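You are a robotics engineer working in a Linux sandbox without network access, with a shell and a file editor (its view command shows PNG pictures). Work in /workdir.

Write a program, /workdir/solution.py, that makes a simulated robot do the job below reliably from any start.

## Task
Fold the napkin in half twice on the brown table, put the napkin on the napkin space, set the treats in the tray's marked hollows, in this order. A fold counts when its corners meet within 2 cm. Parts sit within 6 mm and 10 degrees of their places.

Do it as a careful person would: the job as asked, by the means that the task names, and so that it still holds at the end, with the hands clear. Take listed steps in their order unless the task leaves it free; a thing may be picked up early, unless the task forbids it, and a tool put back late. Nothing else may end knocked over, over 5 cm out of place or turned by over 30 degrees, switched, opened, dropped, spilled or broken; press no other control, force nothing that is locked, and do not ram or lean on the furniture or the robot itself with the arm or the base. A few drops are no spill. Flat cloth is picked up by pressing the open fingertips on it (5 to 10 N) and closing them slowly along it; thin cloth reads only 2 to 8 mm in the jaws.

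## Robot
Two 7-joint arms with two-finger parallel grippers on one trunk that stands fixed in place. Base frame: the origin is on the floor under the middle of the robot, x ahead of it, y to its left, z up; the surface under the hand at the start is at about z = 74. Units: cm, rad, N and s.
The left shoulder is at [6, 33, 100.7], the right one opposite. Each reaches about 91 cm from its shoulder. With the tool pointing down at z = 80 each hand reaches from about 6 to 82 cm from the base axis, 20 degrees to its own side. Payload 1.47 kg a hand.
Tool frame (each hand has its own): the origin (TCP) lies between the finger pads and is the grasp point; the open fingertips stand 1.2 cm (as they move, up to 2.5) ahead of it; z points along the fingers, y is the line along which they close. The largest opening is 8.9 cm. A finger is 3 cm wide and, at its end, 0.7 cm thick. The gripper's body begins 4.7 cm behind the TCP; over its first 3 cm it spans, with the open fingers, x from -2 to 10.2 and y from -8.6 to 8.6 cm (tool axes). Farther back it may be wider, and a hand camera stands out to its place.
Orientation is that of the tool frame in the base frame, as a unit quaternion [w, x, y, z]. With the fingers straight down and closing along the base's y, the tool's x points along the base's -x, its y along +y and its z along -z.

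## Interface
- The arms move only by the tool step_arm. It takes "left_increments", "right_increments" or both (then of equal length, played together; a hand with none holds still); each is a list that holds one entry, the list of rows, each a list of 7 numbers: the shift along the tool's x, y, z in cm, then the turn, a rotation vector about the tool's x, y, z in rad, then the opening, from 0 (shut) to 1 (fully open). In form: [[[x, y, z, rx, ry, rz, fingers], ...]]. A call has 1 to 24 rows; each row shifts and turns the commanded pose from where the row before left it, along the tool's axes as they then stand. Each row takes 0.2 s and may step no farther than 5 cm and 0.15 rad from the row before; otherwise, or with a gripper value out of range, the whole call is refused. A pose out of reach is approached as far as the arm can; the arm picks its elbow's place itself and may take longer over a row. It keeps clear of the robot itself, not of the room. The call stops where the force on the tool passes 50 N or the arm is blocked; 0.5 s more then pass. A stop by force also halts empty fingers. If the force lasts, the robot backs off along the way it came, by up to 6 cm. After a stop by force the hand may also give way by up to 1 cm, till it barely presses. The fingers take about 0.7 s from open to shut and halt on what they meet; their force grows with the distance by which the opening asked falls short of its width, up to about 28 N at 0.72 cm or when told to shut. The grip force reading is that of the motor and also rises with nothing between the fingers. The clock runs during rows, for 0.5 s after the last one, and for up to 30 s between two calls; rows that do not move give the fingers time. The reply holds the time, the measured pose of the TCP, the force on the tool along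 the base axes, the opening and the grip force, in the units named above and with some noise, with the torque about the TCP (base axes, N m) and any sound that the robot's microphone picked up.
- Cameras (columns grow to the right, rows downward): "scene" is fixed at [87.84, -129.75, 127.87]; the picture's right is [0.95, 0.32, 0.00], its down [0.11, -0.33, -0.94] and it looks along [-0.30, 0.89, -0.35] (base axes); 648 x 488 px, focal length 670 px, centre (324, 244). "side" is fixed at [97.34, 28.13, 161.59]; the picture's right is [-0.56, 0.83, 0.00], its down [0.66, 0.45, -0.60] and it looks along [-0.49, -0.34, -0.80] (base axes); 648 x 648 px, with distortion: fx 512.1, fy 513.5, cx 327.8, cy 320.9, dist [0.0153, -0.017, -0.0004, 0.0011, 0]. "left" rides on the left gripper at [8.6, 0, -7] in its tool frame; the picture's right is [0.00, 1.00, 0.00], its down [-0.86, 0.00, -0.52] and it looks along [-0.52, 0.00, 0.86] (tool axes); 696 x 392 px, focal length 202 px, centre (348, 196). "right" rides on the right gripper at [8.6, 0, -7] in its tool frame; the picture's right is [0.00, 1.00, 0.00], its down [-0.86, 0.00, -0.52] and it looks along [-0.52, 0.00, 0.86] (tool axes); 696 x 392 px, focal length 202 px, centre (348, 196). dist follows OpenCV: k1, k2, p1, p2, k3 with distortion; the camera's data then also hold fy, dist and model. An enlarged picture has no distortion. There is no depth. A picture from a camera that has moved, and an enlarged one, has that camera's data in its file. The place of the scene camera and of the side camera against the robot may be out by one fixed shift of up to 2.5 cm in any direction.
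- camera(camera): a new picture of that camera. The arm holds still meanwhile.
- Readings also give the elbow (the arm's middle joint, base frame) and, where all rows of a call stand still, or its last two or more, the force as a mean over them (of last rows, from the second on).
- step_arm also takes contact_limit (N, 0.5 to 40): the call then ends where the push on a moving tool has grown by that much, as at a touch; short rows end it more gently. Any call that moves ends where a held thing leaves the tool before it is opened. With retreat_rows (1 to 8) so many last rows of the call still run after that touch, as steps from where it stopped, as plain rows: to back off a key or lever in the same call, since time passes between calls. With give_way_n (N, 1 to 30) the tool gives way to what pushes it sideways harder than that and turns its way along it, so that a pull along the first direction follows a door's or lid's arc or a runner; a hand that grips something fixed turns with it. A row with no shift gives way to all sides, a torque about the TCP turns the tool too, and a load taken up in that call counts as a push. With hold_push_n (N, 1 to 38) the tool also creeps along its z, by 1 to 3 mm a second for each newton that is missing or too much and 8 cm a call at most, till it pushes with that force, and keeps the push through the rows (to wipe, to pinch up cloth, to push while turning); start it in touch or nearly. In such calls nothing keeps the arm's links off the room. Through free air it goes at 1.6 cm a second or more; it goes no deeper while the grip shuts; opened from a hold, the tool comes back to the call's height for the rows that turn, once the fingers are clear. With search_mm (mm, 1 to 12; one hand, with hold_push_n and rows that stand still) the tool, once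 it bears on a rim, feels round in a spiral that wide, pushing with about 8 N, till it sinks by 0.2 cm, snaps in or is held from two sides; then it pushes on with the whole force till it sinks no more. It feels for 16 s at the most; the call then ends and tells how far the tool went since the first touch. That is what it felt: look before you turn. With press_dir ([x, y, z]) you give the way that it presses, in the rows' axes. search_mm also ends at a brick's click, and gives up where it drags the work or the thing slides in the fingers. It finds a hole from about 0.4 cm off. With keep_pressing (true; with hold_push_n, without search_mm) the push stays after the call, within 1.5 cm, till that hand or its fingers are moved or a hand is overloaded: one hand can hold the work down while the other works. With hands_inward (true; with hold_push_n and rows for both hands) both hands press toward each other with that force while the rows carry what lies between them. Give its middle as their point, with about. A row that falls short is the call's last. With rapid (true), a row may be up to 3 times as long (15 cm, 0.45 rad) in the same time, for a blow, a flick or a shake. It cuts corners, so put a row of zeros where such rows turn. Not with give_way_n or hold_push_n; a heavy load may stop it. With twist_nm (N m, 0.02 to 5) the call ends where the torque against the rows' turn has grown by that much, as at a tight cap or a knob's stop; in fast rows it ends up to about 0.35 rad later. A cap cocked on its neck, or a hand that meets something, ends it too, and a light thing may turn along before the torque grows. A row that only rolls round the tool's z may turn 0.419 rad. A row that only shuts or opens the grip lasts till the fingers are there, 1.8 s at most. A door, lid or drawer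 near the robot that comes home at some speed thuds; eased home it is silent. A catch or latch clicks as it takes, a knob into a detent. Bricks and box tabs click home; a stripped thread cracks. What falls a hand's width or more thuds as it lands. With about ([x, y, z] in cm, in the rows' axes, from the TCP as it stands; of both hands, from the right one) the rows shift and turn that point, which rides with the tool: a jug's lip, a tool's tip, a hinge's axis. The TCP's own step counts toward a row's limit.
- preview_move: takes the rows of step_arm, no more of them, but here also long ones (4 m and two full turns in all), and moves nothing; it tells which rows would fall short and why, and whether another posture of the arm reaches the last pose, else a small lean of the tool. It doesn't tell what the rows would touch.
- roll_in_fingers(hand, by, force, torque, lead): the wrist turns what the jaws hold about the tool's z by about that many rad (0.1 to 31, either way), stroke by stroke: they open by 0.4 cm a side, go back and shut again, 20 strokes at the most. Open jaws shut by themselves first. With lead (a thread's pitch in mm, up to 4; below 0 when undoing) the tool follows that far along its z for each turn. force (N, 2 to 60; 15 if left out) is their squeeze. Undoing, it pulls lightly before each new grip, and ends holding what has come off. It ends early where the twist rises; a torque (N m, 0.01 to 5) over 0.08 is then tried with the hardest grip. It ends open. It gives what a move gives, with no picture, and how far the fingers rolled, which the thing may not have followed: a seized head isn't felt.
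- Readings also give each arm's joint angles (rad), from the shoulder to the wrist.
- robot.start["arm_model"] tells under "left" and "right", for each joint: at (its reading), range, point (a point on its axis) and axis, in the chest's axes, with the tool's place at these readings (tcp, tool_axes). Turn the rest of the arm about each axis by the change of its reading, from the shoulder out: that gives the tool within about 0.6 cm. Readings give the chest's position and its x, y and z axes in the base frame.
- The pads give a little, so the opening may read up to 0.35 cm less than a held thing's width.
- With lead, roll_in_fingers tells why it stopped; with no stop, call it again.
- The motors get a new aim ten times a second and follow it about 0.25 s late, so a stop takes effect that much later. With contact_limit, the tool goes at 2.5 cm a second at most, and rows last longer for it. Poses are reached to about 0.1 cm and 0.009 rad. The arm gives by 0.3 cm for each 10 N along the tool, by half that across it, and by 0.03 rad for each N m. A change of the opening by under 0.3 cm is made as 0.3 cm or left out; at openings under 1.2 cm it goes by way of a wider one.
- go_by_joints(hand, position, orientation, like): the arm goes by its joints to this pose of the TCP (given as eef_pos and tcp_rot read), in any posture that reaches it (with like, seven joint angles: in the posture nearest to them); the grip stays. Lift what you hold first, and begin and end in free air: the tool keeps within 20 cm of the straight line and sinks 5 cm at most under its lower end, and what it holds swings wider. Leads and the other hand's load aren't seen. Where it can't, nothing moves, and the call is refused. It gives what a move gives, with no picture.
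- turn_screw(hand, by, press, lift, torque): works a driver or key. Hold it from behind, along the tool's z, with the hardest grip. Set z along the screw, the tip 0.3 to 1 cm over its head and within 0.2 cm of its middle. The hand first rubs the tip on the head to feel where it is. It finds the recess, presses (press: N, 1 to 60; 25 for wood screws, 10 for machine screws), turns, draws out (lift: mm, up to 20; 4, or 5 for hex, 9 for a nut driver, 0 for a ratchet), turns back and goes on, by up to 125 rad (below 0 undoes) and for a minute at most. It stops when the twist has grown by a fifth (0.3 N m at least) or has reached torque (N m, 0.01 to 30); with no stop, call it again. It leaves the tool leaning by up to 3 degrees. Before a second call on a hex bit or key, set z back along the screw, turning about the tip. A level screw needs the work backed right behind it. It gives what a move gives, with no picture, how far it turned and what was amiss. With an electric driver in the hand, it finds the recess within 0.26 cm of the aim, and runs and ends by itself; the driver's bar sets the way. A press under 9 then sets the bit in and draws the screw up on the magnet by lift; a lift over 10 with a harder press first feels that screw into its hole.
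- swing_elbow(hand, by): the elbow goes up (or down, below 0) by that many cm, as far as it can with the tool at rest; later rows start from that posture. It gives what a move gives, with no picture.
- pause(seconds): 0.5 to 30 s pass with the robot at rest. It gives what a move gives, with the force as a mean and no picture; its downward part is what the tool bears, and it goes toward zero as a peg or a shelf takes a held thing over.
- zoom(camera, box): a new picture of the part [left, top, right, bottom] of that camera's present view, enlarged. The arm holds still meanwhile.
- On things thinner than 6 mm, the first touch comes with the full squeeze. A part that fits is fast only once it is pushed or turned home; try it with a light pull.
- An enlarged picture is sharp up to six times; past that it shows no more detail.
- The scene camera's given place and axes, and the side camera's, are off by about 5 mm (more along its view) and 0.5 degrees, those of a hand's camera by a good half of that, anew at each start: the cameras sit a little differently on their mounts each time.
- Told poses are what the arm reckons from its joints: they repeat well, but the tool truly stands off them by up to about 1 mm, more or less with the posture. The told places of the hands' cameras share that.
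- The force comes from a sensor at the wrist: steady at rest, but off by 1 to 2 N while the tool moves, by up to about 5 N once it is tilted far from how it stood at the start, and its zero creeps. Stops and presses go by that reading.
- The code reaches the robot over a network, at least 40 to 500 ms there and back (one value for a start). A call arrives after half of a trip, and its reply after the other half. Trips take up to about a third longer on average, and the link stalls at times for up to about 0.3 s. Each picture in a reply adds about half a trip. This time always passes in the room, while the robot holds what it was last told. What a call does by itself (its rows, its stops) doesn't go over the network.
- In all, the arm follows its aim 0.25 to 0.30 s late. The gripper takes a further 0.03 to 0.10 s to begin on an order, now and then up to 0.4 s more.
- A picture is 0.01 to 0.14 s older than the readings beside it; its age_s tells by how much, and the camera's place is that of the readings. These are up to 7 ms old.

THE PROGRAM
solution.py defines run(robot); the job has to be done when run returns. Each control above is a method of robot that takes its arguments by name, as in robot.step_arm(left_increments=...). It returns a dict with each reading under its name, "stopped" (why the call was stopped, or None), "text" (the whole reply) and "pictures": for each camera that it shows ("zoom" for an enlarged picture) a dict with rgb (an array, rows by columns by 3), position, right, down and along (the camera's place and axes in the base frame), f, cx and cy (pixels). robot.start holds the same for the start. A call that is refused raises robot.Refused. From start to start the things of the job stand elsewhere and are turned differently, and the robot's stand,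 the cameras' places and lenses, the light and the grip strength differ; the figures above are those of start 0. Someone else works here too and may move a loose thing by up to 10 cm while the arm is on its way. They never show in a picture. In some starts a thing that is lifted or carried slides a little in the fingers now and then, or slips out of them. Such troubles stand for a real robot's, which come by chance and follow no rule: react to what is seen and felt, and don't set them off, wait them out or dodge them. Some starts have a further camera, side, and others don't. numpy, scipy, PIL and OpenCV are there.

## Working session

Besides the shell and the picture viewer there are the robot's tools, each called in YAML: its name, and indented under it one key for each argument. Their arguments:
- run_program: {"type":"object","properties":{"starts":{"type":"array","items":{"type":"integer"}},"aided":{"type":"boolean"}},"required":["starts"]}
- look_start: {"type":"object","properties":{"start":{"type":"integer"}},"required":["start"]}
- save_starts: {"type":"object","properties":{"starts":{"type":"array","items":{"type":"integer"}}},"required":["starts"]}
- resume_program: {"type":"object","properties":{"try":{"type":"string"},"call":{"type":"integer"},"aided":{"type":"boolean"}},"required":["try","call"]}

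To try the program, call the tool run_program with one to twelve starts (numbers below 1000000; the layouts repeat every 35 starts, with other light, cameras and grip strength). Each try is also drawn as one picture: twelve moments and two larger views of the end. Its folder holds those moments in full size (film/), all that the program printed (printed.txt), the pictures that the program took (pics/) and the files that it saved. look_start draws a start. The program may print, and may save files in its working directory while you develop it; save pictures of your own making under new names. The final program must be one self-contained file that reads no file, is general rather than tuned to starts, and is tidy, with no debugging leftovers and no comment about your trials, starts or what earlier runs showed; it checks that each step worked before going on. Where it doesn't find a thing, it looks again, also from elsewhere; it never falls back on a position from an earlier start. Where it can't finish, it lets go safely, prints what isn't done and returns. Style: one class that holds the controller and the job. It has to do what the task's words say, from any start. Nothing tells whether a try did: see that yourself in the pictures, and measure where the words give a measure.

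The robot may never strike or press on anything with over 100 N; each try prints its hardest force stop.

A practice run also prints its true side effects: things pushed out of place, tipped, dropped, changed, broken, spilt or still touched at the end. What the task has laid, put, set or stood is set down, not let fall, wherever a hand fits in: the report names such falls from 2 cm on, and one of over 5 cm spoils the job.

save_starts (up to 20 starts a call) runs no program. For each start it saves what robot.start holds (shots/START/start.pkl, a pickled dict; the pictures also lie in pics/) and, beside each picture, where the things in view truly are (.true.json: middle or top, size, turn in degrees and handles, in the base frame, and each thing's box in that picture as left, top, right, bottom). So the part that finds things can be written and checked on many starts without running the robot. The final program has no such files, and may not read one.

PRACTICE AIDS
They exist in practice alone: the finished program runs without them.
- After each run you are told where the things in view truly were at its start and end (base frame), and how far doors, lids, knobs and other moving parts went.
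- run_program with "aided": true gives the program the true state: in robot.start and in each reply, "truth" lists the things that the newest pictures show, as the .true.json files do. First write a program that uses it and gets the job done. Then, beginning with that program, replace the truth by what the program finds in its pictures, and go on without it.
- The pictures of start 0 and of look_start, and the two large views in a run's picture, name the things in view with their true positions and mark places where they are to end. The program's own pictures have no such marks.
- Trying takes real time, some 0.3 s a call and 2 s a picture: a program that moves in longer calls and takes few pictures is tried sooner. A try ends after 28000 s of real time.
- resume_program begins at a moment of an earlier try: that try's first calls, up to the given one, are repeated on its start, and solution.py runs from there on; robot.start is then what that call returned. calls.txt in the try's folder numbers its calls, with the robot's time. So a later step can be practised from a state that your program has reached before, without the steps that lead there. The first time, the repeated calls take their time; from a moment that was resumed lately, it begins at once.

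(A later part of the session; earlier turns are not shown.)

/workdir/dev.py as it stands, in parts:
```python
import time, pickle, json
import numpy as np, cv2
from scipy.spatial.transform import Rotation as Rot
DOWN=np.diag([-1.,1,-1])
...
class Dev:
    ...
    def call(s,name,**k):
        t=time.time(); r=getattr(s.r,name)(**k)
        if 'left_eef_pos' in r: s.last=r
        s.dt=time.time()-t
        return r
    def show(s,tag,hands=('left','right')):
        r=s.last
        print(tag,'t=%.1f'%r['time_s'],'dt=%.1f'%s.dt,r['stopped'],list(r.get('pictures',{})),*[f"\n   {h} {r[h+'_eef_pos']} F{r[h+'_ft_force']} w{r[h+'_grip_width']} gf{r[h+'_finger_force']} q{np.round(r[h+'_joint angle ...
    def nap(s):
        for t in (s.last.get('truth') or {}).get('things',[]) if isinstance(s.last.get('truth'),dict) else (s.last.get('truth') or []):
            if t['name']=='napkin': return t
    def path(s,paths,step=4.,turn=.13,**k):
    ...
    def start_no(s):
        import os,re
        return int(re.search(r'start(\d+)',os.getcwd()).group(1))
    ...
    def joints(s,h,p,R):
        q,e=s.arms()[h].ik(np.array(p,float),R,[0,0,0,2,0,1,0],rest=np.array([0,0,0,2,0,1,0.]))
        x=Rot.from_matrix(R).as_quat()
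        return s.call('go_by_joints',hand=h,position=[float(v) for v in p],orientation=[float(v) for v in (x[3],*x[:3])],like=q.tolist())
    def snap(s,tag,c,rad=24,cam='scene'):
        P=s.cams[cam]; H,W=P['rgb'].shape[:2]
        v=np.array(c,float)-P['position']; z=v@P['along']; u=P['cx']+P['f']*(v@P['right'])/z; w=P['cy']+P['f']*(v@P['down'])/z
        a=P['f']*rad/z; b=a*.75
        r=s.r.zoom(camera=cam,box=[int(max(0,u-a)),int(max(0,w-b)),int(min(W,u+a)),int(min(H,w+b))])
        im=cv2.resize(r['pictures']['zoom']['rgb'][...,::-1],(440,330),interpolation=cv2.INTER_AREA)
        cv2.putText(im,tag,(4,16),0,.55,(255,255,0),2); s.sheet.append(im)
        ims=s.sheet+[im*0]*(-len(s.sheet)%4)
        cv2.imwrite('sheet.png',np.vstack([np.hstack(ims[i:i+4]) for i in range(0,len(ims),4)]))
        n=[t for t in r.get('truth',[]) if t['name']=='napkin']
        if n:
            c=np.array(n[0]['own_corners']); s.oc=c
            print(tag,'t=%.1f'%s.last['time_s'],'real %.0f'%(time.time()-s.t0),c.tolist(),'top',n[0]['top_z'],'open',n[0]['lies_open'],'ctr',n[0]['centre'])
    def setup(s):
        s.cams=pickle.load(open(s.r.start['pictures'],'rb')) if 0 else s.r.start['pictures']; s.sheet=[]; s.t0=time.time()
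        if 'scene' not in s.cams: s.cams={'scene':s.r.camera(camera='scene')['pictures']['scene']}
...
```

```bash
cd /workdir; for r in runs/00[4-7]*; do echo $r; cut -c1-260 $r/printed.txt; done
```

```text
runs/004_start114
j t=2.2 dt=3.1 None [] 
   left [60.11, 19.62, 94.99] F[0.0, 0.1, 0.0] w8.88 gf0.1 q[0.04, 0.31, 0.23, 1.7, -0.08, 1.14, -1.27] 
   right [48.28, -42.9, 104.54] F[0.2, 0.1, -0.1] w8.88 gf0.1 q[-1.06, -0.21, 0.75, 1.98, 0.15, 1.33, 2.78]
pinch t=8.8 dt=23.5 None [] 
   left [60.18, 19.44, 76.55] F[-2.3, -0.2, 8.1] w0.0 gf22.9 q[0.06, 0.58, 0.2, 1.87, -0.16, 0.7, -1.23]
pinched t=8.8 real 36 [[31.3, 35.4, 74.2], [31.4, 3.5, 74.0], [63.4, 4.3, 74.1], [63.3, 34.5, 74.0]] top 75.4 open 0.99 ctr [47.2, 19.5, 74.2]
arc5 t=11.7 real 46 [[31.3, 35.4, 74.2], [31.4, 3.5, 74.0], [63.4, 4.3, 74.1], [63.3, 34.7, 74.0]] top 75.3 open 0.99 ctr [47.2, 19.5, 74.2]
arc10 t=14.6 real 51 [[31.3, 35.4, 74.2], [31.4, 3.5, 74.0], [63.4, 4.3, 74.1], [63.3, 34.7, 74.0]] top 75.3 open 0.99 ctr [47.2, 19.5, 74.2]
arc14 t=17.1 real 56 [[31.3, 35.4, 74.2], [31.4, 3.5, 74.0], [63.4, 4.3, 74.1], [63.3, 34.7, 74.0]] top 75.3 open 0.99 ctr [47.2, 19.5, 74.2]
open t=20.6 real 67 [[31.3, 35.4, 74.2], [31.4, 3.5, 74.0], [63.4, 4.3, 74.1], [63.3, 34.7, 74.0]] top 75.3 open 0.99 ctr [47.2, 19.5, 74.2]
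end t=20.6 real 68 [[31.3, 35.4, 74.2], [31.4, 3.5, 74.0], [63.4, 4.3, 74.1], [63.3, 34.7, 74.0]] top 75.3 open 0.99 ctr [47.2, 19.5, 74.2]
gaps 32.00828017872875 32.01015463880173
runs/004_start44
j t=4.0 dt=5.4 None [] 
   left [59.22, 19.52, 95.0] F[0.2, 0.2, -0.1] w8.88 gf0.0 q[0.2, 0.28, 0.05, 1.74, -0.02, 1.13, 0.26] 
   right [45.24, -34.26, 98.4] F[-0.1, -0.1, -0.3] w8.88 gf0.0 q[1.27, -0.68, -1.07, 2.23, -0.6, 1.33, -2.66]
pinch t=9.8 dt=26.3 None [] 
   left [59.47, 19.54, 76.53] F[-0.5, 0.3, 7.8] w0.16 gf25.1 q[0.21, 0.55, 0.04, 1.91, -0.04, 0.68, 0.27]
pinched t=9.8 real 38 [[29.8, 35.4, 74.2], [30.2, 3.4, 74.0], [62.2, 5.3, 74.1], [61.8, 33.8, 74.0]] top 76.0 open 0.98 ctr [45.7, 19.5, 74.2]
arc5 t=12.8 real 65 [[29.6, 35.3, 74.2], [30.6, 3.4, 74.0], [55.5, 5.8, 82.0], [51.7, 33.6, 82.2]] top 82.6 open 0.71 ctr [43.8, 19.6, 75.8]
arc10 t=15.9 real 88 [[29.4, 35.3, 74.2], [30.7, 3.7, 74.0], [41.2, 8.5, 74.2], [40.8, 30.6, 74.1]] top 81.9 open 0.51 ctr [39.4, 19.4, 76.2]
arc14 t=18.6 real 113 [[29.4, 35.1, 74.2], [30.7, 3.7, 74.0], [40.9, 10.6, 75.4], [39.4, 29.3, 75.2]] top 79.4 open 0.39 ctr [35.9, 19.2, 75.6]
open t=21.5 real 141 [[29.4, 35.2, 74.0], [30.5, 3.8, 74.1], [40.8, 10.4, 75.0], [39.5, 29.4, 74.5]] top 79.2 open 0.4 ctr [36.0, 19.5, 75.4]
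end t=21.5 real 145 [[29.4, 35.2, 74.0], [30.5, 3.8, 74.1], [40.8, 10.4, 75.0], [39.5, 29.4, 74.5]] top 79.2 open 0.4 ctr [36.0, 19.5, 75.4]
gaps 11.657615536635273 12.26621375975488
runs/004_start79
j t=6.9 dt=5.1 None [] 
   left [58.39, 33.4, 94.98] F[0.6, 0.0, -0.4] w8.88 gf0.2 q[-0.05, 0.19, 0.04, 1.86, -0.01, 1.09, -0.79] 
   right [58.72, 5.84, 94.96] F[0.2, 0.0, 0.1] w8.88 gf0.0 q[0.52, 0.7, 0.2, 1.11, -0.13, 1.35, -0.09]
pinch t=14.1 dt=32.5 None [] 
   left [58.55, 33.25, 76.61] F[-1.5, -1.7, 7.8] w0.15 gf25.9 q[-0.04, 0.48, 0.04, 2.02, -0.03, 0.63, -0.78] 
   right [58.75, 6.08, 76.53] F[-0.7, 1.9, 6.7] w0.0 gf21.4 q[0.51, 0.88, 0.18, 1.34, -0.17, 0.93, -0.06]
pinched t=14.1 real 50 [[31.7, 34.8, 74.0], [32.8, 3.4, 74.0], [59.2, 5.8, 74.0], [59.7, 34.3, 74.0]] top 75.5 open 0.87 ctr [47.6, 19.7, 74.2]
arc5 t=16.8 real 74 [[30.4, 34.9, 74.2], [34.0, 3.2, 74.0], [61.3, 11.0, 74.0], [50.6, 34.4, 81.8]] top 83.4 open 0.74 ctr [45.8, 20.9, 75.5]
arc10 t=19.6 real 97 [[27.8, 34.7, 74.2], [35.2, 3.6, 74.0], [57.9, 18.8, 74.0], [38.5, 33.9, 81.3]] top 82.9 open 0.6 ctr [41.9, 22.6, 75.6]
arc14 t=22.0 real 120 [[27.1, 34.6, 74.2], [35.2, 3.8, 74.0], [54.1, 20.3, 74.1], [31.9, 33.7, 74.5]] top 77.9 open 0.52 ctr [39.2, 23.0, 74.6]
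open t=25.4 real 137 [[27.1, 34.6, 74.2], [35.2, 3.8, 74.0], [54.1, 20.2, 74.0], [32.0, 34.2, 74.5]] top 77.7 open 0.52 ctr [39.2, 23.0, 74.6]
end t=25.4 real 140 [[27.1, 34.6, 74.2], [35.2, 3.8, 74.0], [54.1, 20.2, 74.0], [32.0, 34.2, 74.5]] top 77.7 open 0.52 ctr [39.2, 23.0, 74.6]
gaps 4.9254441424099 25.023389059038344
runs/004_start9
j t=2.2 dt=3.5 None [] 
   left [58.02, 19.56, 95.01] F[0.1, 0.2, 0.2] w8.89 gf0.1 q[0.05, 0.24, 0.23, 1.79, -0.06, 1.11, -1.28] 
   right [42.22, -32.75, 106.52] F[-0.3, 0.0, 0.0] w8.89 gf0.0 q[-1.12, -0.67, 0.82, 2.12, 0.47, 1.52, 2.69]
pinch t=8.9 dt=33.2 None [] 
   left [58.08, 19.5, 76.56] F[-1.5, -0.1, 8.0] w0.14 gf28.1 q[0.08, 0.52, 0.18, 1.96, -0.16, 0.66, -1.21]
pinched t=8.9 real 43 [[30.7, 34.9, 74.2], [31.0, 3.4, 74.0], [62.9, 4.4, 74.0], [62.3, 34.4, 74.1]] top 75.6 open 0.95 ctr [46.6, 19.3, 74.3]
arc5 t=11.7 real 66 [[30.5, 35.2, 74.2], [31.0, 3.3, 74.0], [56.2, 10.1, 74.0], [57.5, 27.0, 74.0]] top 83.3 open 0.74 ctr [44.6, 19.3, 75.9]
arc10 t=14.5 real 87 [[30.4, 35.1, 74.2], [31.0, 3.3, 74.0], [45.9, 10.6, 75.1], [46.2, 27.8, 74.7]] top 83.0 open 0.48 ctr [39.7, 19.3, 76.1]
arc14 t=16.9 real 113 [[30.1, 35.1, 74.2], [31.0, 3.2, 74.0], [42.0, 10.6, 77.2], [42.4, 26.7, 76.9]] top 79.3 open 0.41 ctr [37.2, 19.2, 75.0]
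open t=19.5 real 137 [[30.1, 35.2, 74.3], [31.0, 3.2, 74.0], [41.1, 8.1, 74.4], [43.1, 26.9, 76.1]] top 78.2 open 0.45 ctr [37.5, 19.1, 74.7]
end t=19.5 real 140 [[30.1, 35.2, 74.3], [31.0, 3.2, 74.0], [41.1, 8.1, 74.4], [43.1, 26.9, 76.1]] top 78.2 open 0.45 ctr [37.5, 19.1, 74.7]
gaps 15.528361149844502 11.232987136109434
```

View /workdir/runs/004_start79/sheet.png

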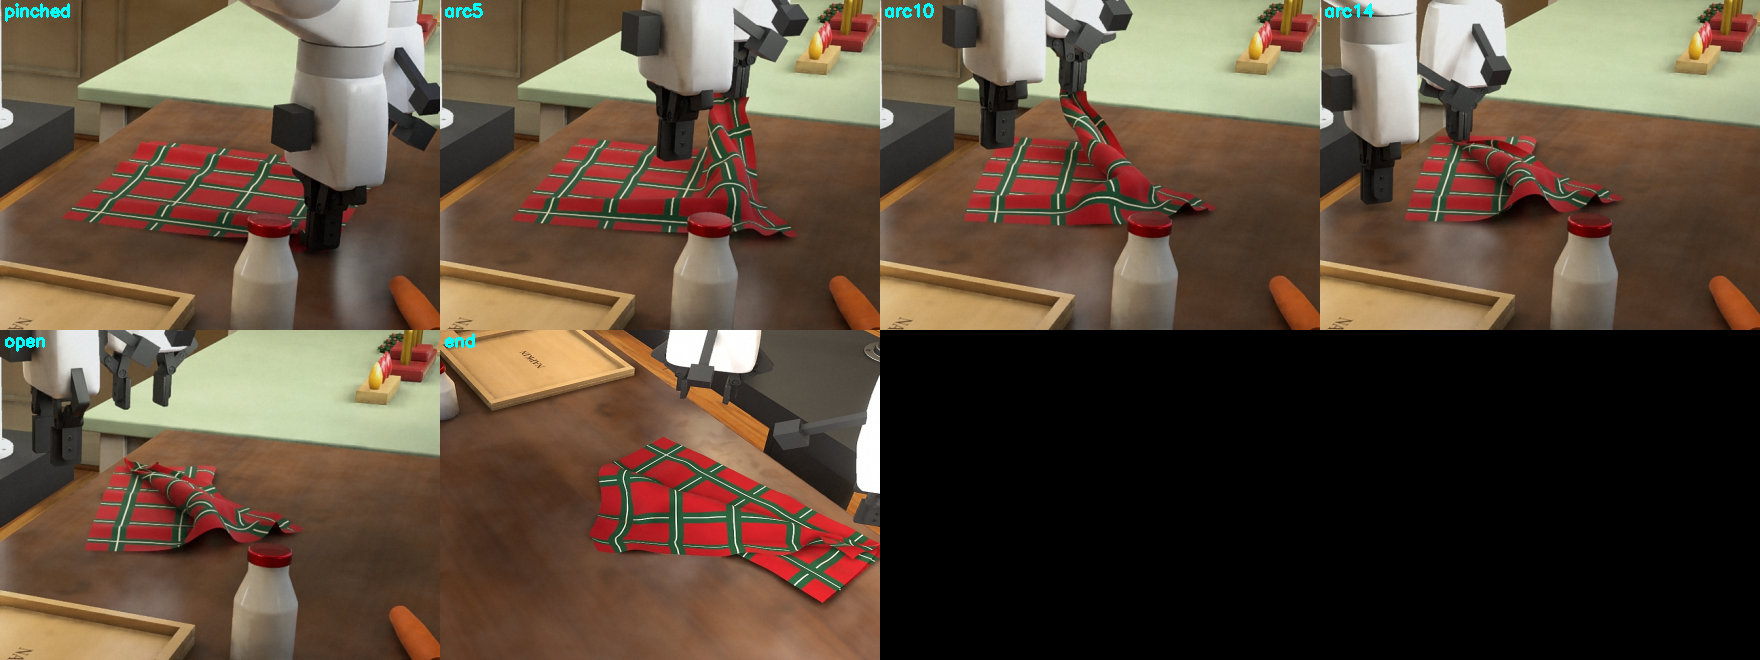

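View /workdir/runs/004_start44/sheet.png

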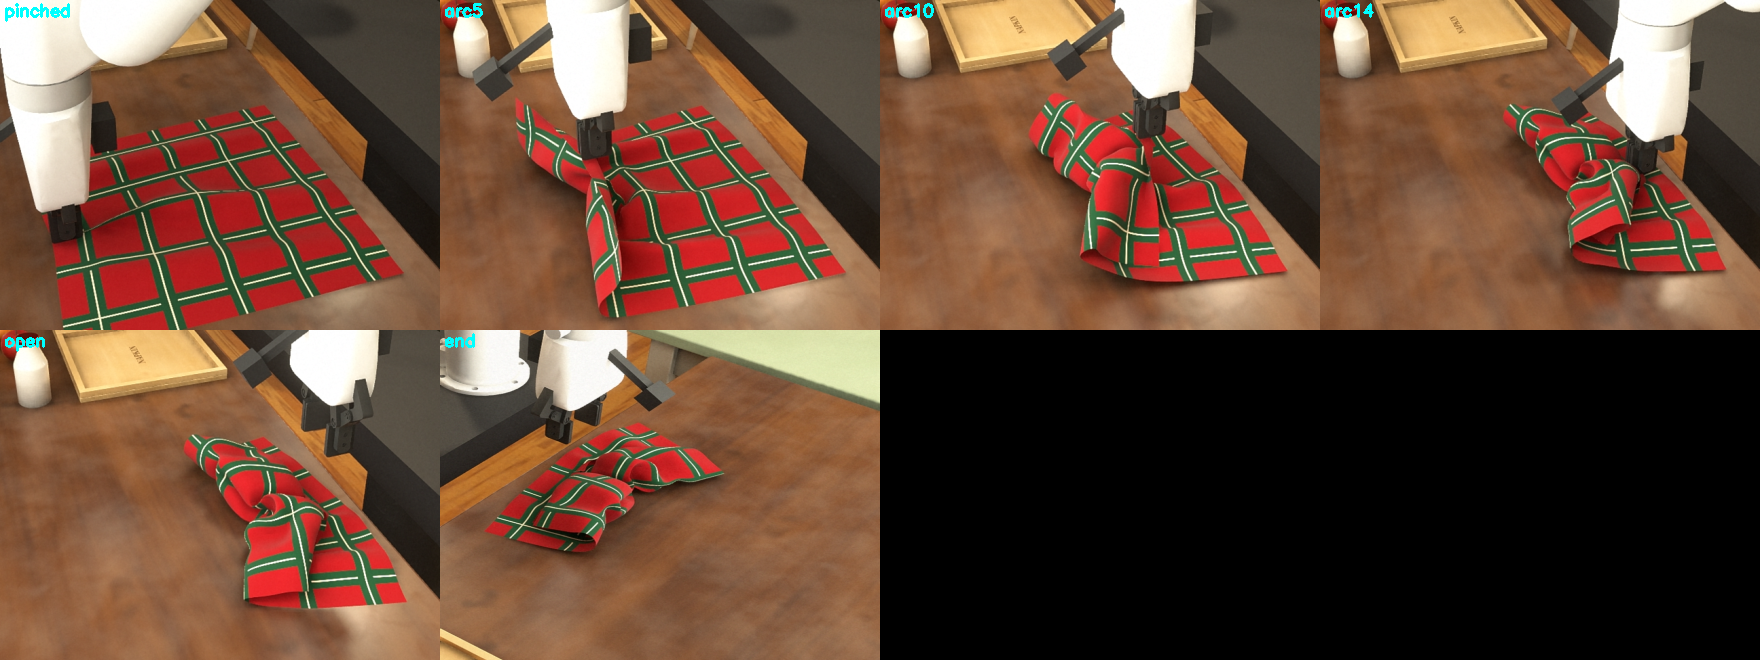

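```bash
cd /workdir; python3 - <<'E'
s=open('dev.py').read()
s=s.replace("import time, pickle, json","import time, pickle, json\ndef log(*a):\n    with open('log.txt','a') as f: print(*a,file=f)")
s=s.replace("        print(tag,'t=%.1f'%r","        log(tag,'t=%.1f'%r").replace("            print(tag,'t=","            log(tag,'t=")
s=s.replace("(440,330)","(400,300)")
s+='''
    def pinch2(s,spec,push=7,n=8,stay=1.):
        # spec: hand -> (G, dvec, w, R): inner finger at G, stays there
        s.path({h:[(np.r_[(G-dv*w/2)[:2],82],R,w/8.89),(np.r_[(G-dv*w/2)[:2],77.1],R,None)] for h,(G,dv,w,R) in spec.items()})
        k={}
        for h,(G,dv,w,R) in spec.items():
            sh=R.T@dv*w/2/n*stay
            k[h+'_increments']=[[[0,0,0,0,0,0,s.grip[h]]]*4+[[*map(float,sh),0,0,0,float(g)] for g in np.linspace(s.grip[h],0,n+1)[1:]]+[[0]*7]*2]
            s.grip[h]=0
        s.call('step_arm',hold_push_n=push,**k); s.show('pinch',list(spec))
        return [s.last[h+'_grip_width'] for h in spec]
def facing(dv,xdir):
    y=np.array(dv,float); z=np.array([0,0,-1.]); x=np.cross(y,z)
    if x@xdir<0: x,y=-x,-y
    return np.stack([x,y,z],1)
def unit(v):
    v=np.array(v,float); v[2]=0; return v/np.linalg.norm(v)
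UP=np.array([0,0,1.])
def arc(p0,p1,R,H,tilt,n=14,zend=.5,z0=74.05):
    e=unit(p1-p0); ax=np.cross(UP,e); out=[]
    for t in np.linspace(0,np.pi,n+1)[1:]:
        f=.25*(1-np.cos(t))+.5*t/np.pi
        p=p0+(p1-p0)*f; p[2]=z0+zend*f+H*np.sin(t)
        Ri=Rot.from_rotvec(ax*np.radians(tilt)*min(1,1.3*f)).as_matrix()@R
        out.append((p-2.5*Ri[:,2],Ri,None))
    return out
'''
open('dev.py','w').write(s)
E
cat > solution.py <<'E'
import sys; sys.path.insert(0,'/workdir')
from dev import *
#  dir, angle, w, u0, v0, tilt, H
V=[('fn',0,3,1.0,1.8,0,9),('fn',0,3,1.0,1.8,35,9),('fn',0,2,1.0,1.8,35,9),('fn',45,3,1.5,1.5,35,9),('fn',90,3,1.6,1.0,35,9),('fn',90,2,1.6,1.0,0,9),
   ('nf',0,3,1.0,1.8,0,9),('nf',0,2,1.0,1.8,-20,9),('nf',45,2.5,1.5,1.5,0,9),('nf',90,2.5,1.6,1.0,-20,9)]
def run(robot):
    d=Dev(robot); d.setup(); v=V[(d.start_no()-9)//35]; dr,ang,w,u0,v0,tilt,H=v
    c=np.array(d.nap()['own_corners']); mid=c.mean(0); C=mid+[0,0,4]
    idx={'left':(3,0,2),'right':(2,1,3)} if dr=='fn' else {'left':(0,3,1),'right':(1,2,0)}
    spec={}; uv={}
    for h,(a,b,o) in idx.items():
        e1=unit(c[b]-c[a]); e2=unit(c[o]-c[a]); A=np.radians(ang); dv=np.cos(A)*e1+np.sin(A)*e2
        G=c[a]+u0*e1+v0*e2+w*dv; R=facing(dv,-e2*np.cos(A)+np.array([1,0,0])*np.sin(A)*(1 if ang==90 else .1))
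        spec[h]=(G,dv,w,R); uv[h]=(u0+w*np.cos(A),v0+w*np.sin(A),e1,e2)
        d.joints(h,[G[0],G[1],95],R)
    ws=d.pinch2(spec); d.snap('pinched',C); c=d.oc
    P={h:arc(spec[h][0],c[idx[h][1]]-uv[h][0]*uv[h][2]+uv[h][1]*uv[h][3],spec[h][3],H,tilt,zend=.8) for h in idx}
    for a,b in((0,7),(7,14)):
        d.path({h:P[h][a:b] for h in P},step=2.6,turn=.15); d.snap('arc%d'%b,C)
    d.show('down')
    d.path({h:[(P[h][-1][0],P[h][-1][1],g) for g in(.15,.3,.45,.45)]+[(P[h][-1][0]+uv[h][2]*2+[0,0,1],P[h][-1][1],None),(P[h][-1][0]+uv[h][2]*3+[0,0,10],P[h][-1][1],None)] for h in P},step=2.5); d.snap('open',C)
    c=d.oc; print(v,ws,'gapL',np.round(c[idx['left'][0]]-c[idx['left'][1]],1),'gapR',np.round(c[idx['right'][0]]-c[idx['right'][1]],1),'real %.0f'%(time.time()-d.t0))
E
cat > mont.py <<'E'
import sys,glob,cv2,numpy as np,re
pre=sys.argv[1]; sel=list(map(int,sys.argv[2].split(','))); sc=float(sys.argv[3]) if len(sys.argv)>3 else 1; per=int(sys.argv[4]) if len(sys.argv)>4 else 1
rows=[]
for r in sorted(glob.glob(f'runs/{pre}_start*'),key=lambda x:int(x.split('start')[1])):
    if len(sys.argv)>5 and r.split('start')[1] not in sys.argv[5].split(','): continue
    im=cv2.imread(r+'/sheet.png')
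    if im is None: continue
    cells=[im[y:y+300,x:x+400] for y in range(0,im.shape[0],300) for x in range(0,1600,400)]
    cells=[c for c in cells if c.any()]
    row=np.hstack([cells[i] if -len(cells)<=i<len(cells) else cells[0]*0 for i in sel]); cv2.putText(row,r.split('start')[1],(4,290),0,.9,(0,255,255),2); rows.append(row)
rows+=[rows[0]*0]*(-len(rows)%per)
M=np.vstack([np.hstack(rows[i:i+per]) for i in range(0,len(rows),per)])
cv2.imwrite('v/m.png',cv2.resize(M,None,fx=sc,fy=sc,interpolation=cv2.INTER_AREA))
E
```

```text
(no output)
```

run_program:
  starts: [9,44,79,114,149,184,219,254,289,324]
  aided: true

```text
start 9: the program ran to its end; ended at 22 s after 11 calls; force stops 0; side effects: none; picture: runs/005_start9/film.png
truly, at the start (base frame, cm): napkin middle [44.9, 19.4, 74.2], its own corners [[28.7, 34.8, 74.0], [29.0, 3.7, 74.0], [60.9, 3.6, 74.1], [60.6, 35.5, 74.0]], 100% lying open; brown table top [61.0, -5.0, 74.0], turned -90.0 degrees; napkin space top [40.6, -24.9, 74.8], turned -90.0 degrees; wooden treat tray middle [40.6, -34.0, 74.9], turned -90.0 degrees; small milk bottle middle [58.3, -16.3, 79.2], turned -78.0 degrees; mince pie middle [67.8, -21.0, 75.4], turned -178.0 degrees; small orange middle [61.1, -39.9, 76.2], turned 114.0 degrees; small apple middle [58.9, -31.1, 76.4], turned -89.0 degrees; carrot middle [68.6, -6.7, 75.1], turned 22.0 degrees
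truly, at the end (base frame, cm): napkin middle [45.1, 19.4, 74.1], its own corners [[29.3, 35.2, 74.2], [29.5, 3.3, 74.0], [58.4, 3.7, 74.0], [58.8, 35.0, 74.0]], 95% lying open; brown table top [61.0, -5.0, 74.0], turned -90.0 degrees; napkin space top [40.6, -24.9, 74.8], turned -90.0 degrees; wooden treat tray middle [40.6, -34.0, 74.9], turned -90.0 degrees; small milk bottle middle [58.3, -16.3, 79.2], turned -78.0 degrees; mince pie middle [67.8, -21.0, 75.4], turned -178.0 degrees; small orange middle [61.1, -39.9, 76.2], turned 114.0 degrees; small apple middle [58.9, -31.1, 76.4], turned -89.0 degrees; carrot middle [68.6, -6.7, 75.1], turned 22.0 degrees
('fn', 0, 3, 1.0, 1.8, 0, 9) [0.0, 0.0] gapL [29.5 -0.2 -0.2] gapR [28.9  0.4  0. ] real 67

start 44: the program ran to its end; ended at 27 s after 11 calls; force stops 0; side effects: eve napkin is still touched; picture: runs/005_start44/film.png
truly, at the start (base frame, cm): napkin middle [44.9, 19.4, 74.2], its own corners [[28.7, 34.8, 74.0], [29.0, 3.7, 74.0], [60.9, 3.6, 74.1], [60.6, 35.5, 74.0]], 100% lying open; brown table top [61.0, -5.0, 74.0], turned -90.0 degrees; napkin space top [40.6, -24.9, 74.8], turned -90.0 degrees; wooden treat tray middle [40.6, -34.0, 74.9], turned -90.0 degrees; small milk bottle middle [58.3, -16.3, 79.2], turned -78.0 degrees; mince pie middle [67.8, -21.0, 75.4], turned -178.0 degrees; small orange middle [61.1, -39.9, 76.2], turned 114.0 degrees; small apple middle [58.9, -31.1, 76.4], turned -89.0 degrees; carrot middle [68.6, -6.7, 75.1], turned 22.0 degrees
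truly, at the end (base frame, cm): napkin middle [44.3, 19.4, 74.2], its own corners [[28.8, 35.2, 74.6], [28.5, 3.6, 74.0], [57.5, 3.7, 74.0], [58.3, 34.5, 74.0]], 95% lying open; brown table top [61.0, -5.0, 74.0], turned -90.0 degrees; napkin space top [40.6, -24.9, 74.8], turned -90.0 degrees; wooden treat tray middle [40.6, -34.0, 74.9], turned -90.0 degrees; small milk bottle middle [58.3, -16.3, 79.2], turned -78.0 degrees; mince pie middle [67.8, -21.0, 75.4], turned -178.0 degrees; small orange middle [61.1, -39.9, 76.2], turned 114.0 degrees; small apple middle [58.9, -31.1, 76.4], turned -89.0 degrees; carrot middle [68.6, -6.7, 75.1], turned 22.0 degrees
('fn', 0, 3, 1.0, 1.8, 35, 9) [0.0, 0.0] gapL [29.5 -0.7 -0.6] gapR [29.   0.2  0. ] real 71

start 79: the program ran to its end; ended at 22 s after 11 calls; force stops 0; side effects: none; picture: runs/005_start79/film.png
truly, at the start (base frame, cm): napkin middle [44.9, 19.4, 74.2], its own corners [[28.6, 34.8, 74.0], [29.0, 3.7, 74.0], [60.9, 3.6, 74.1], [60.6, 35.6, 74.0]], 100% lying open; brown table top [61.0, -5.0, 74.0], turned -90.0 degrees; napkin space top [40.6, -24.9, 74.8], turned -90.0 degrees; wooden treat tray middle [40.7, -34.0, 74.9], turned -90.0 degrees; small milk bottle middle [58.3, -16.3, 79.2], turned -78.0 degrees; mince pie middle [67.8, -21.0, 75.4], turned -178.0 degrees; small orange middle [61.1, -39.9, 76.2], turned 114.0 degrees; small apple middle [58.9, -31.1, 76.4], turned -89.0 degrees; carrot middle [68.6, -6.7, 75.1], turned 22.0 degrees
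truly, at the end (base frame, cm): napkin middle [45.2, 19.5, 74.1], its own corners [[29.2, 35.3, 74.2], [29.5, 3.4, 74.0], [59.3, 3.9, 74.1], [59.6, 35.1, 74.0]], 99% lying open; brown table top [61.0, -5.0, 74.0], turned -90.0 degrees; napkin space top [40.6, -24.9, 74.8], turned -90.0 degrees; wooden treat tray middle [40.7, -34.0, 74.9], turned -90.0 degrees; small milk bottle middle [58.3, -16.3, 79.2], turned -78.0 degrees; mince pie middle [67.8, -21.0, 75.4], turned -178.0 degrees; small orange middle [61.1, -39.9, 76.2], turned 114.0 degrees; small apple middle [58.9, -31.1, 76.4], turned -89.0 degrees; carrot middle [68.6, -6.7, 75.1], turned 22.0 degrees
('fn', 0, 2, 1.0, 1.8, 35, 9) [0.0, 0.0] gapL [30.4 -0.2 -0.2] gapR [29.8  0.5  0.1] real 60

start 114: the program ran to its end; ended at 21 s after 11 calls; force stops 0; side effects: none; picture: runs/005_start114/film.png
truly, at the start (base frame, cm): napkin middle [44.9, 19.4, 74.2], its own corners [[28.7, 34.8, 74.0], [29.0, 3.7, 74.0], [60.9, 3.6, 74.1], [60.6, 35.5, 74.0]], 100% lying open; brown table top [61.0, -5.0, 74.0], turned -90.0 degrees; napkin space top [40.6, -24.9, 74.8], turned -90.0 degrees; wooden treat tray middle [40.6, -34.0, 74.9], turned -90.0 degrees; small milk bottle middle [58.3, -16.3, 79.2], turned -78.0 degrees; mince pie middle [67.8, -21.0, 75.4], turned -178.0 degrees; small orange middle [61.1, -39.9, 76.2], turned 114.0 degrees; small apple middle [58.9, -31.1, 76.4], turned -89.0 degrees; carrot middle [68.6, -6.7, 75.1], turned 22.0 degrees
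truly, at the end (base frame, cm): napkin middle [40.5, 20.4, 74.6], its own corners [[28.3, 35.1, 74.2], [30.1, 3.2, 74.0], [54.5, 12.7, 74.1], [38.4, 34.5, 74.7]], 66% lying open; brown table top [61.0, -5.0, 74.0], turned -90.0 degrees; napkin space top [40.6, -24.9, 74.8], turned -90.0 degrees; wooden treat tray middle [40.6, -34.0, 74.9], turned -90.0 degrees; small milk bottle middle [58.3, -16.3, 79.2], turned -78.0 degrees; mince pie middle [67.8, -21.0, 75.4], turned -178.0 degrees; small orange middle [61.1, -39.9, 76.2], turned 114.0 degrees; small apple middle [58.9, -31.1, 76.4], turned -89.0 degrees; carrot middle [68.6, -6.7, 75.1], turned 22.0 degrees
('fn', 45, 3, 1.5, 1.5, 35, 9) [0.16, 0.0] gapL [10.1 -0.6  0.5] gapR [24.4  9.5  0.2] real 78

start 149: the program ran to its end; ended at 21 s after 11 calls; force stops 0; side effects: none; picture: runs/005_start149/film.png
truly, at the start (base frame, cm): napkin middle [44.9, 19.4, 74.2], its own corners [[28.7, 34.8, 74.0], [29.0, 3.7, 74.0], [60.9, 3.6, 74.1], [60.6, 35.5, 74.0]], 100% lying open; brown table top [61.0, -5.0, 74.0], turned -90.0 degrees; napkin space top [40.6, -24.9, 74.8], turned -90.0 degrees; wooden treat tray middle [40.6, -34.0, 74.9], turned -90.0 degrees; small milk bottle middle [58.3, -16.3, 79.2], turned -78.0 degrees; mince pie middle [67.8, -21.0, 75.4], turned -178.0 degrees; small orange middle [61.1, -39.9, 76.2], turned 114.0 degrees; small apple middle [58.9, -31.1, 76.4], turned -89.0 degrees; carrot middle [68.6, -6.7, 75.1], turned 22.0 degrees
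truly, at the end (base frame, cm): napkin middle [45.3, 19.6, 74.2], its own corners [[29.6, 35.7, 74.2], [29.5, 3.7, 74.0], [59.9, 6.0, 74.0], [60.4, 33.1, 74.0]], 95% lying open; brown table top [61.0, -5.0, 74.0], turned -90.0 degrees; napkin space top [40.6, -24.9, 74.8], turned -90.0 degrees; wooden treat tray middle [40.6, -34.0, 74.9], turned -90.0 degrees; small milk bottle middle [58.3, -16.3, 79.2], turned -78.0 degrees; mince pie middle [67.8, -21.0, 75.4], turned -178.0 degrees; small orange middle [61.1, -39.9, 76.2], turned 114.0 degrees; small apple middle [58.9, -31.1, 76.4], turned -89.0 degrees; carrot middle [68.6, -6.7, 75.1], turned 22.0 degrees
('fn', 90, 3, 1.6, 1.0, 35, 9) [0.0, 0.0] gapL [30.8 -2.6 -0.2] gapR [30.4  2.3  0. ] real 60

start 184: the program ran to its end; ended at 24 s after 11 calls; force stops 0; side effects: none; picture: runs/005_start184/film.png
truly, at the start (base frame, cm): napkin middle [44.9, 19.4, 74.2], its own corners [[28.7, 34.8, 74.0], [29.0, 3.7, 74.0], [60.9, 3.6, 74.1], [60.6, 35.5, 74.0]], 100% lying open; brown table top [61.0, -5.0, 74.0], turned -90.0 degrees; napkin space top [40.6, -24.9, 74.8], turned -90.0 degrees; wooden treat tray middle [40.6, -34.0, 74.9], turned -90.0 degrees; small milk bottle middle [58.3, -16.3, 79.2], turned -78.0 degrees; mince pie middle [67.8, -21.0, 75.4], turned -178.0 degrees; small orange middle [61.1, -39.9, 76.2], turned 114.0 degrees; small apple middle [58.9, -31.1, 76.4], turned -89.0 degrees; carrot middle [68.6, -6.7, 75.1], turned 22.0 degrees
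truly, at the end (base frame, cm): napkin middle [45.4, 19.6, 74.1], its own corners [[29.7, 35.6, 74.2], [29.6, 3.7, 74.0], [61.0, 5.6, 74.1], [60.1, 34.0, 74.0]], 98% lying open; brown table top [61.0, -5.0, 74.0], turned -90.0 degrees; napkin space top [40.6, -24.9, 74.8], turned -90.0 degrees; wooden treat tray middle [40.6, -34.0, 74.9], turned -90.0 degrees; small milk bottle middle [58.3, -16.3, 79.2], turned -78.0 degrees; mince pie middle [67.8, -21.0, 75.4], turned -178.0 degrees; small orange middle [61.1, -39.9, 76.2], turned 114.0 degrees; small apple middle [58.9, -31.1, 76.4], turned -89.0 degrees; carrot middle [68.6, -6.7, 75.1], turned 22.0 degrees
('fn', 90, 2, 1.6, 1.0, 0, 9) [0.0, 0.0] gapL [30.4 -1.6 -0.2] gapR [31.4  1.9  0.1] real 63

start 219: the program ran to its end; ended at 29 s after 11 calls; force stops 0; side effects: none; picture: runs/005_start219/film.png
truly, at the start (base frame, cm): napkin middle [44.9, 19.4, 74.2], its own corners [[28.7, 34.8, 74.0], [29.0, 3.7, 74.0], [60.9, 3.6, 74.1], [60.6, 35.5, 74.0]], 100% lying open; brown table top [61.0, -5.0, 74.0], turned -90.0 degrees; napkin space top [40.6, -24.9, 74.8], turned -90.0 degrees; wooden treat tray middle [40.6, -34.0, 74.9], turned -90.0 degrees; small milk bottle middle [58.3, -16.3, 79.2], turned -78.0 degrees; mince pie middle [67.8, -21.0, 75.4], turned -178.0 degrees; small orange middle [61.1, -39.9, 76.2], turned 114.0 degrees; small apple middle [58.9, -31.1, 76.4], turned -89.0 degrees; carrot middle [68.6, -6.7, 75.1], turned 22.0 degrees
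truly, at the end (base frame, cm): napkin middle [45.4, 20.5, 74.2], its own corners [[34.6, 37.0, 74.4], [30.2, 6.9, 74.0], [59.5, 3.1, 74.1], [62.4, 35.0, 74.0]], 94% lying open; brown table top [61.0, -5.0, 74.0], turned -90.0 degrees; napkin space top [40.6, -24.9, 74.8], turned -90.0 degrees; wooden treat tray middle [40.6, -34.0, 74.9], turned -90.0 degrees; small milk bottle middle [58.3, -16.3, 79.2], turned -78.0 degrees; mince pie middle [67.8, -21.0, 75.4], turned -178.0 degrees; small orange middle [61.1, -39.9, 76.2], turned 114.0 degrees; small apple middle [58.9, -31.1, 76.4], turned -89.0 degrees; carrot middle [68.6, -6.7, 75.1], turned 22.0 degrees; blue greeting card middle [87.0, 7.0, 79.3], turned -81.0 degrees; red greeting card middle [87.0, 39.0, 79.3], turned -76.0 degrees; green greeting card middle [87.0, 23.0, 79.3], turned -96.0 degrees
('nf', 0, 3, 1.0, 1.8, 0, 9) [0.0, 0.0] gapL [-27.8   2.    0.4] gapR [-29.3   3.8  -0.1] real 87

start 254: the program ran to its end; ended at 26 s after 11 calls; force stops 0; side effects: none; picture: runs/005_start254/film.png
truly, at the start (base frame, cm): napkin middle [44.9, 19.4, 74.2], its own corners [[28.7, 34.8, 74.0], [29.0, 3.7, 74.0], [60.9, 3.6, 74.1], [60.6, 35.5, 74.0]], 100% lying open; brown table top [61.0, -5.0, 74.0], turned -90.0 degrees; napkin space top [40.6, -24.9, 74.8], turned -90.0 degrees; wooden treat tray middle [40.6, -34.0, 74.9], turned -90.0 degrees; small milk bottle middle [58.3, -16.3, 79.2], turned -78.0 degrees; mince pie middle [67.8, -21.0, 75.4], turned -178.0 degrees; small orange middle [61.1, -39.9, 76.2], turned 114.0 degrees; small apple middle [58.9, -31.1, 76.4], turned -89.0 degrees; carrot middle [68.6, -6.7, 75.1], turned 22.0 degrees
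truly, at the end (base frame, cm): napkin middle [44.9, 19.4, 74.1], its own corners [[30.6, 34.7, 74.2], [30.2, 4.0, 74.0], [60.8, 3.5, 74.1], [60.5, 35.5, 74.0]], 99% lying open; brown table top [61.0, -5.0, 74.0], turned -90.0 degrees; napkin space top [40.6, -24.9, 74.8], turned -90.0 degrees; wooden treat tray middle [40.6, -34.0, 74.9], turned -90.0 degrees; small milk bottle middle [58.3, -16.3, 79.2], turned -78.0 degrees; mince pie middle [67.8, -21.0, 75.4], turned -178.0 degrees; small orange middle [61.1, -39.9, 76.2], turned 114.0 degrees; small apple middle [58.9, -31.1, 76.4], turned -89.0 degrees; carrot middle [68.6, -6.7, 75.1], turned 22.0 degrees; blue greeting card middle [87.0, 7.0, 79.3], turned -81.0 degrees; red greeting card middle [87.0, 39.0, 79.3], turned -76.0 degrees; green greeting card middle [87.0, 23.0, 79.3], turned -96.0 degrees
('nf', 0, 2, 1.0, 1.8, -20, 9) [0.0, 0.14] gapL [-29.9  -0.8   0.2] gapR [-30.6   0.5  -0.1] real 74

start 289: the program ran to its end; ended at 21 s after 11 calls; force stops 0; side effects: none; picture: runs/005_start289/film.png
truly, at the start (base frame, cm): napkin middle [44.9, 19.4, 74.2], its own corners [[28.7, 34.8, 74.0], [29.0, 3.7, 74.0], [60.9, 3.6, 74.1], [60.6, 35.5, 74.0]], 100% lying open; brown table top [61.0, -5.0, 74.0], turned -90.0 degrees; napkin space top [40.6, -24.9, 74.8], turned -90.0 degrees; wooden treat tray middle [40.6, -34.0, 74.9], turned -90.0 degrees; small milk bottle middle [58.3, -16.3, 79.2], turned -78.0 degrees; mince pie middle [67.8, -21.0, 75.4], turned -178.0 degrees; small orange middle [61.1, -39.9, 76.2], turned 114.0 degrees; small apple middle [58.9, -31.1, 76.4], turned -89.0 degrees; carrot middle [68.6, -6.7, 75.1], turned 22.0 degrees;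 blue greeting card middle [87.0, 7.0, 79.3], turned -81.0 degrees
truly, at the end (base frame, cm): napkin middle [51.9, 18.3, 74.6], its own corners [[38.6, 23.2, 74.2], [56.0, 6.4, 74.2], [62.3, 4.0, 74.1], [59.6, 35.9, 74.0]], 57% lying open; brown table top [61.0, -5.0, 74.0], turned -90.0 degrees; napkin space top [40.6, -24.9, 74.8], turned -90.0 degrees; wooden treat tray middle [40.6, -34.0, 74.9], turned -90.0 degrees; small milk bottle middle [58.3, -16.3, 79.2], turned -78.0 degrees; mince pie middle [67.8, -21.0, 75.4], turned -178.0 degrees; small orange middle [61.1, -39.9, 76.2], turned 114.0 degrees; small apple middle [58.9, -31.1, 76.4], turned -89.0 degrees; carrot middle [68.6, -6.7, 75.1], turned 22.0 degrees; blue greeting card middle [87.0, 7.0, 79.3], turned -81.0 degrees; red greeting card middle [87.0, 39.0, 79.3], turned -76.0 degrees; green greeting card middle [87.0, 23.0, 79.3], turned -96.0 degrees
('nf', 45, 2.5, 1.5, 1.5, 0, 9) [0.0, 0.16] gapL [-21.  -12.7   0.2] gapR [-6.3  2.4  0.1] real 88

start 324: the program ran to its end; ended at 19 s after 11 calls; force stops 0; side effects: none; picture: runs/005_start324/film.png
truly, at the start (base frame, cm): napkin middle [44.9, 19.4, 74.2], its own corners [[28.6, 34.8, 74.0], [29.0, 3.7, 74.0], [60.9, 3.6, 74.1], [60.6, 35.6, 74.0]], 100% lying open; brown table top [61.0, -5.0, 74.0], turned -90.0 degrees; napkin space top [40.6, -24.9, 74.8], turned -90.0 degrees; wooden treat tray middle [40.7, -34.0, 74.9], turned -90.0 degrees; small milk bottle middle [58.3, -16.3, 79.2], turned -78.0 degrees; mince pie middle [67.8, -21.0, 75.4], turned -178.0 degrees; small orange middle [61.1, -39.9, 76.2], turned 114.0 degrees; small apple middle [58.9, -31.1, 76.4], turned -89.0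 degrees; carrot middle [68.6, -6.7, 75.1], turned 22.0 degrees
truly, at the end (base frame, cm): napkin middle [44.6, 19.4, 74.2], its own corners [[28.8, 32.5, 74.1], [29.8, 5.3, 74.0], [60.5, 3.5, 74.1], [60.1, 35.5, 74.0]], 98% lying open; brown table top [61.0, -5.0, 74.0], turned -90.0 degrees; napkin space top [40.6, -24.9, 74.8], turned -90.0 degrees; wooden treat tray middle [40.7, -34.0, 74.9], turned -90.0 degrees; small milk bottle middle [58.3, -16.3, 79.2], turned -78.0 degrees; mince pie middle [67.8, -21.0, 75.4], turned -178.0 degrees; small orange middle [61.1, -39.9, 76.2], turned 114.0 degrees; small apple middle [58.9, -31.1, 76.4], turned -89.0 degrees; carrot middle [68.6, -6.7, 75.1], turned 22.0 degrees; blue greeting card middle [87.0, 7.0, 79.3], turned -81.0 degrees; red greeting card middle [87.0, 39.0, 79.3], turned -76.0 degrees; green greeting card middle [87.0, 23.0, 79.3], turned -96.0 degrees
('nf', 90, 2.5, 1.6, 1.0, -20, 9) [0.0, 0.0] gapL [-31.3  -3.    0.1] gapR [-30.7   1.8  -0.1] real 61
```

```bash
cd /workdir; python3 mont.py 005 1,2,3 0.8 2
```

```text
(no output)
```

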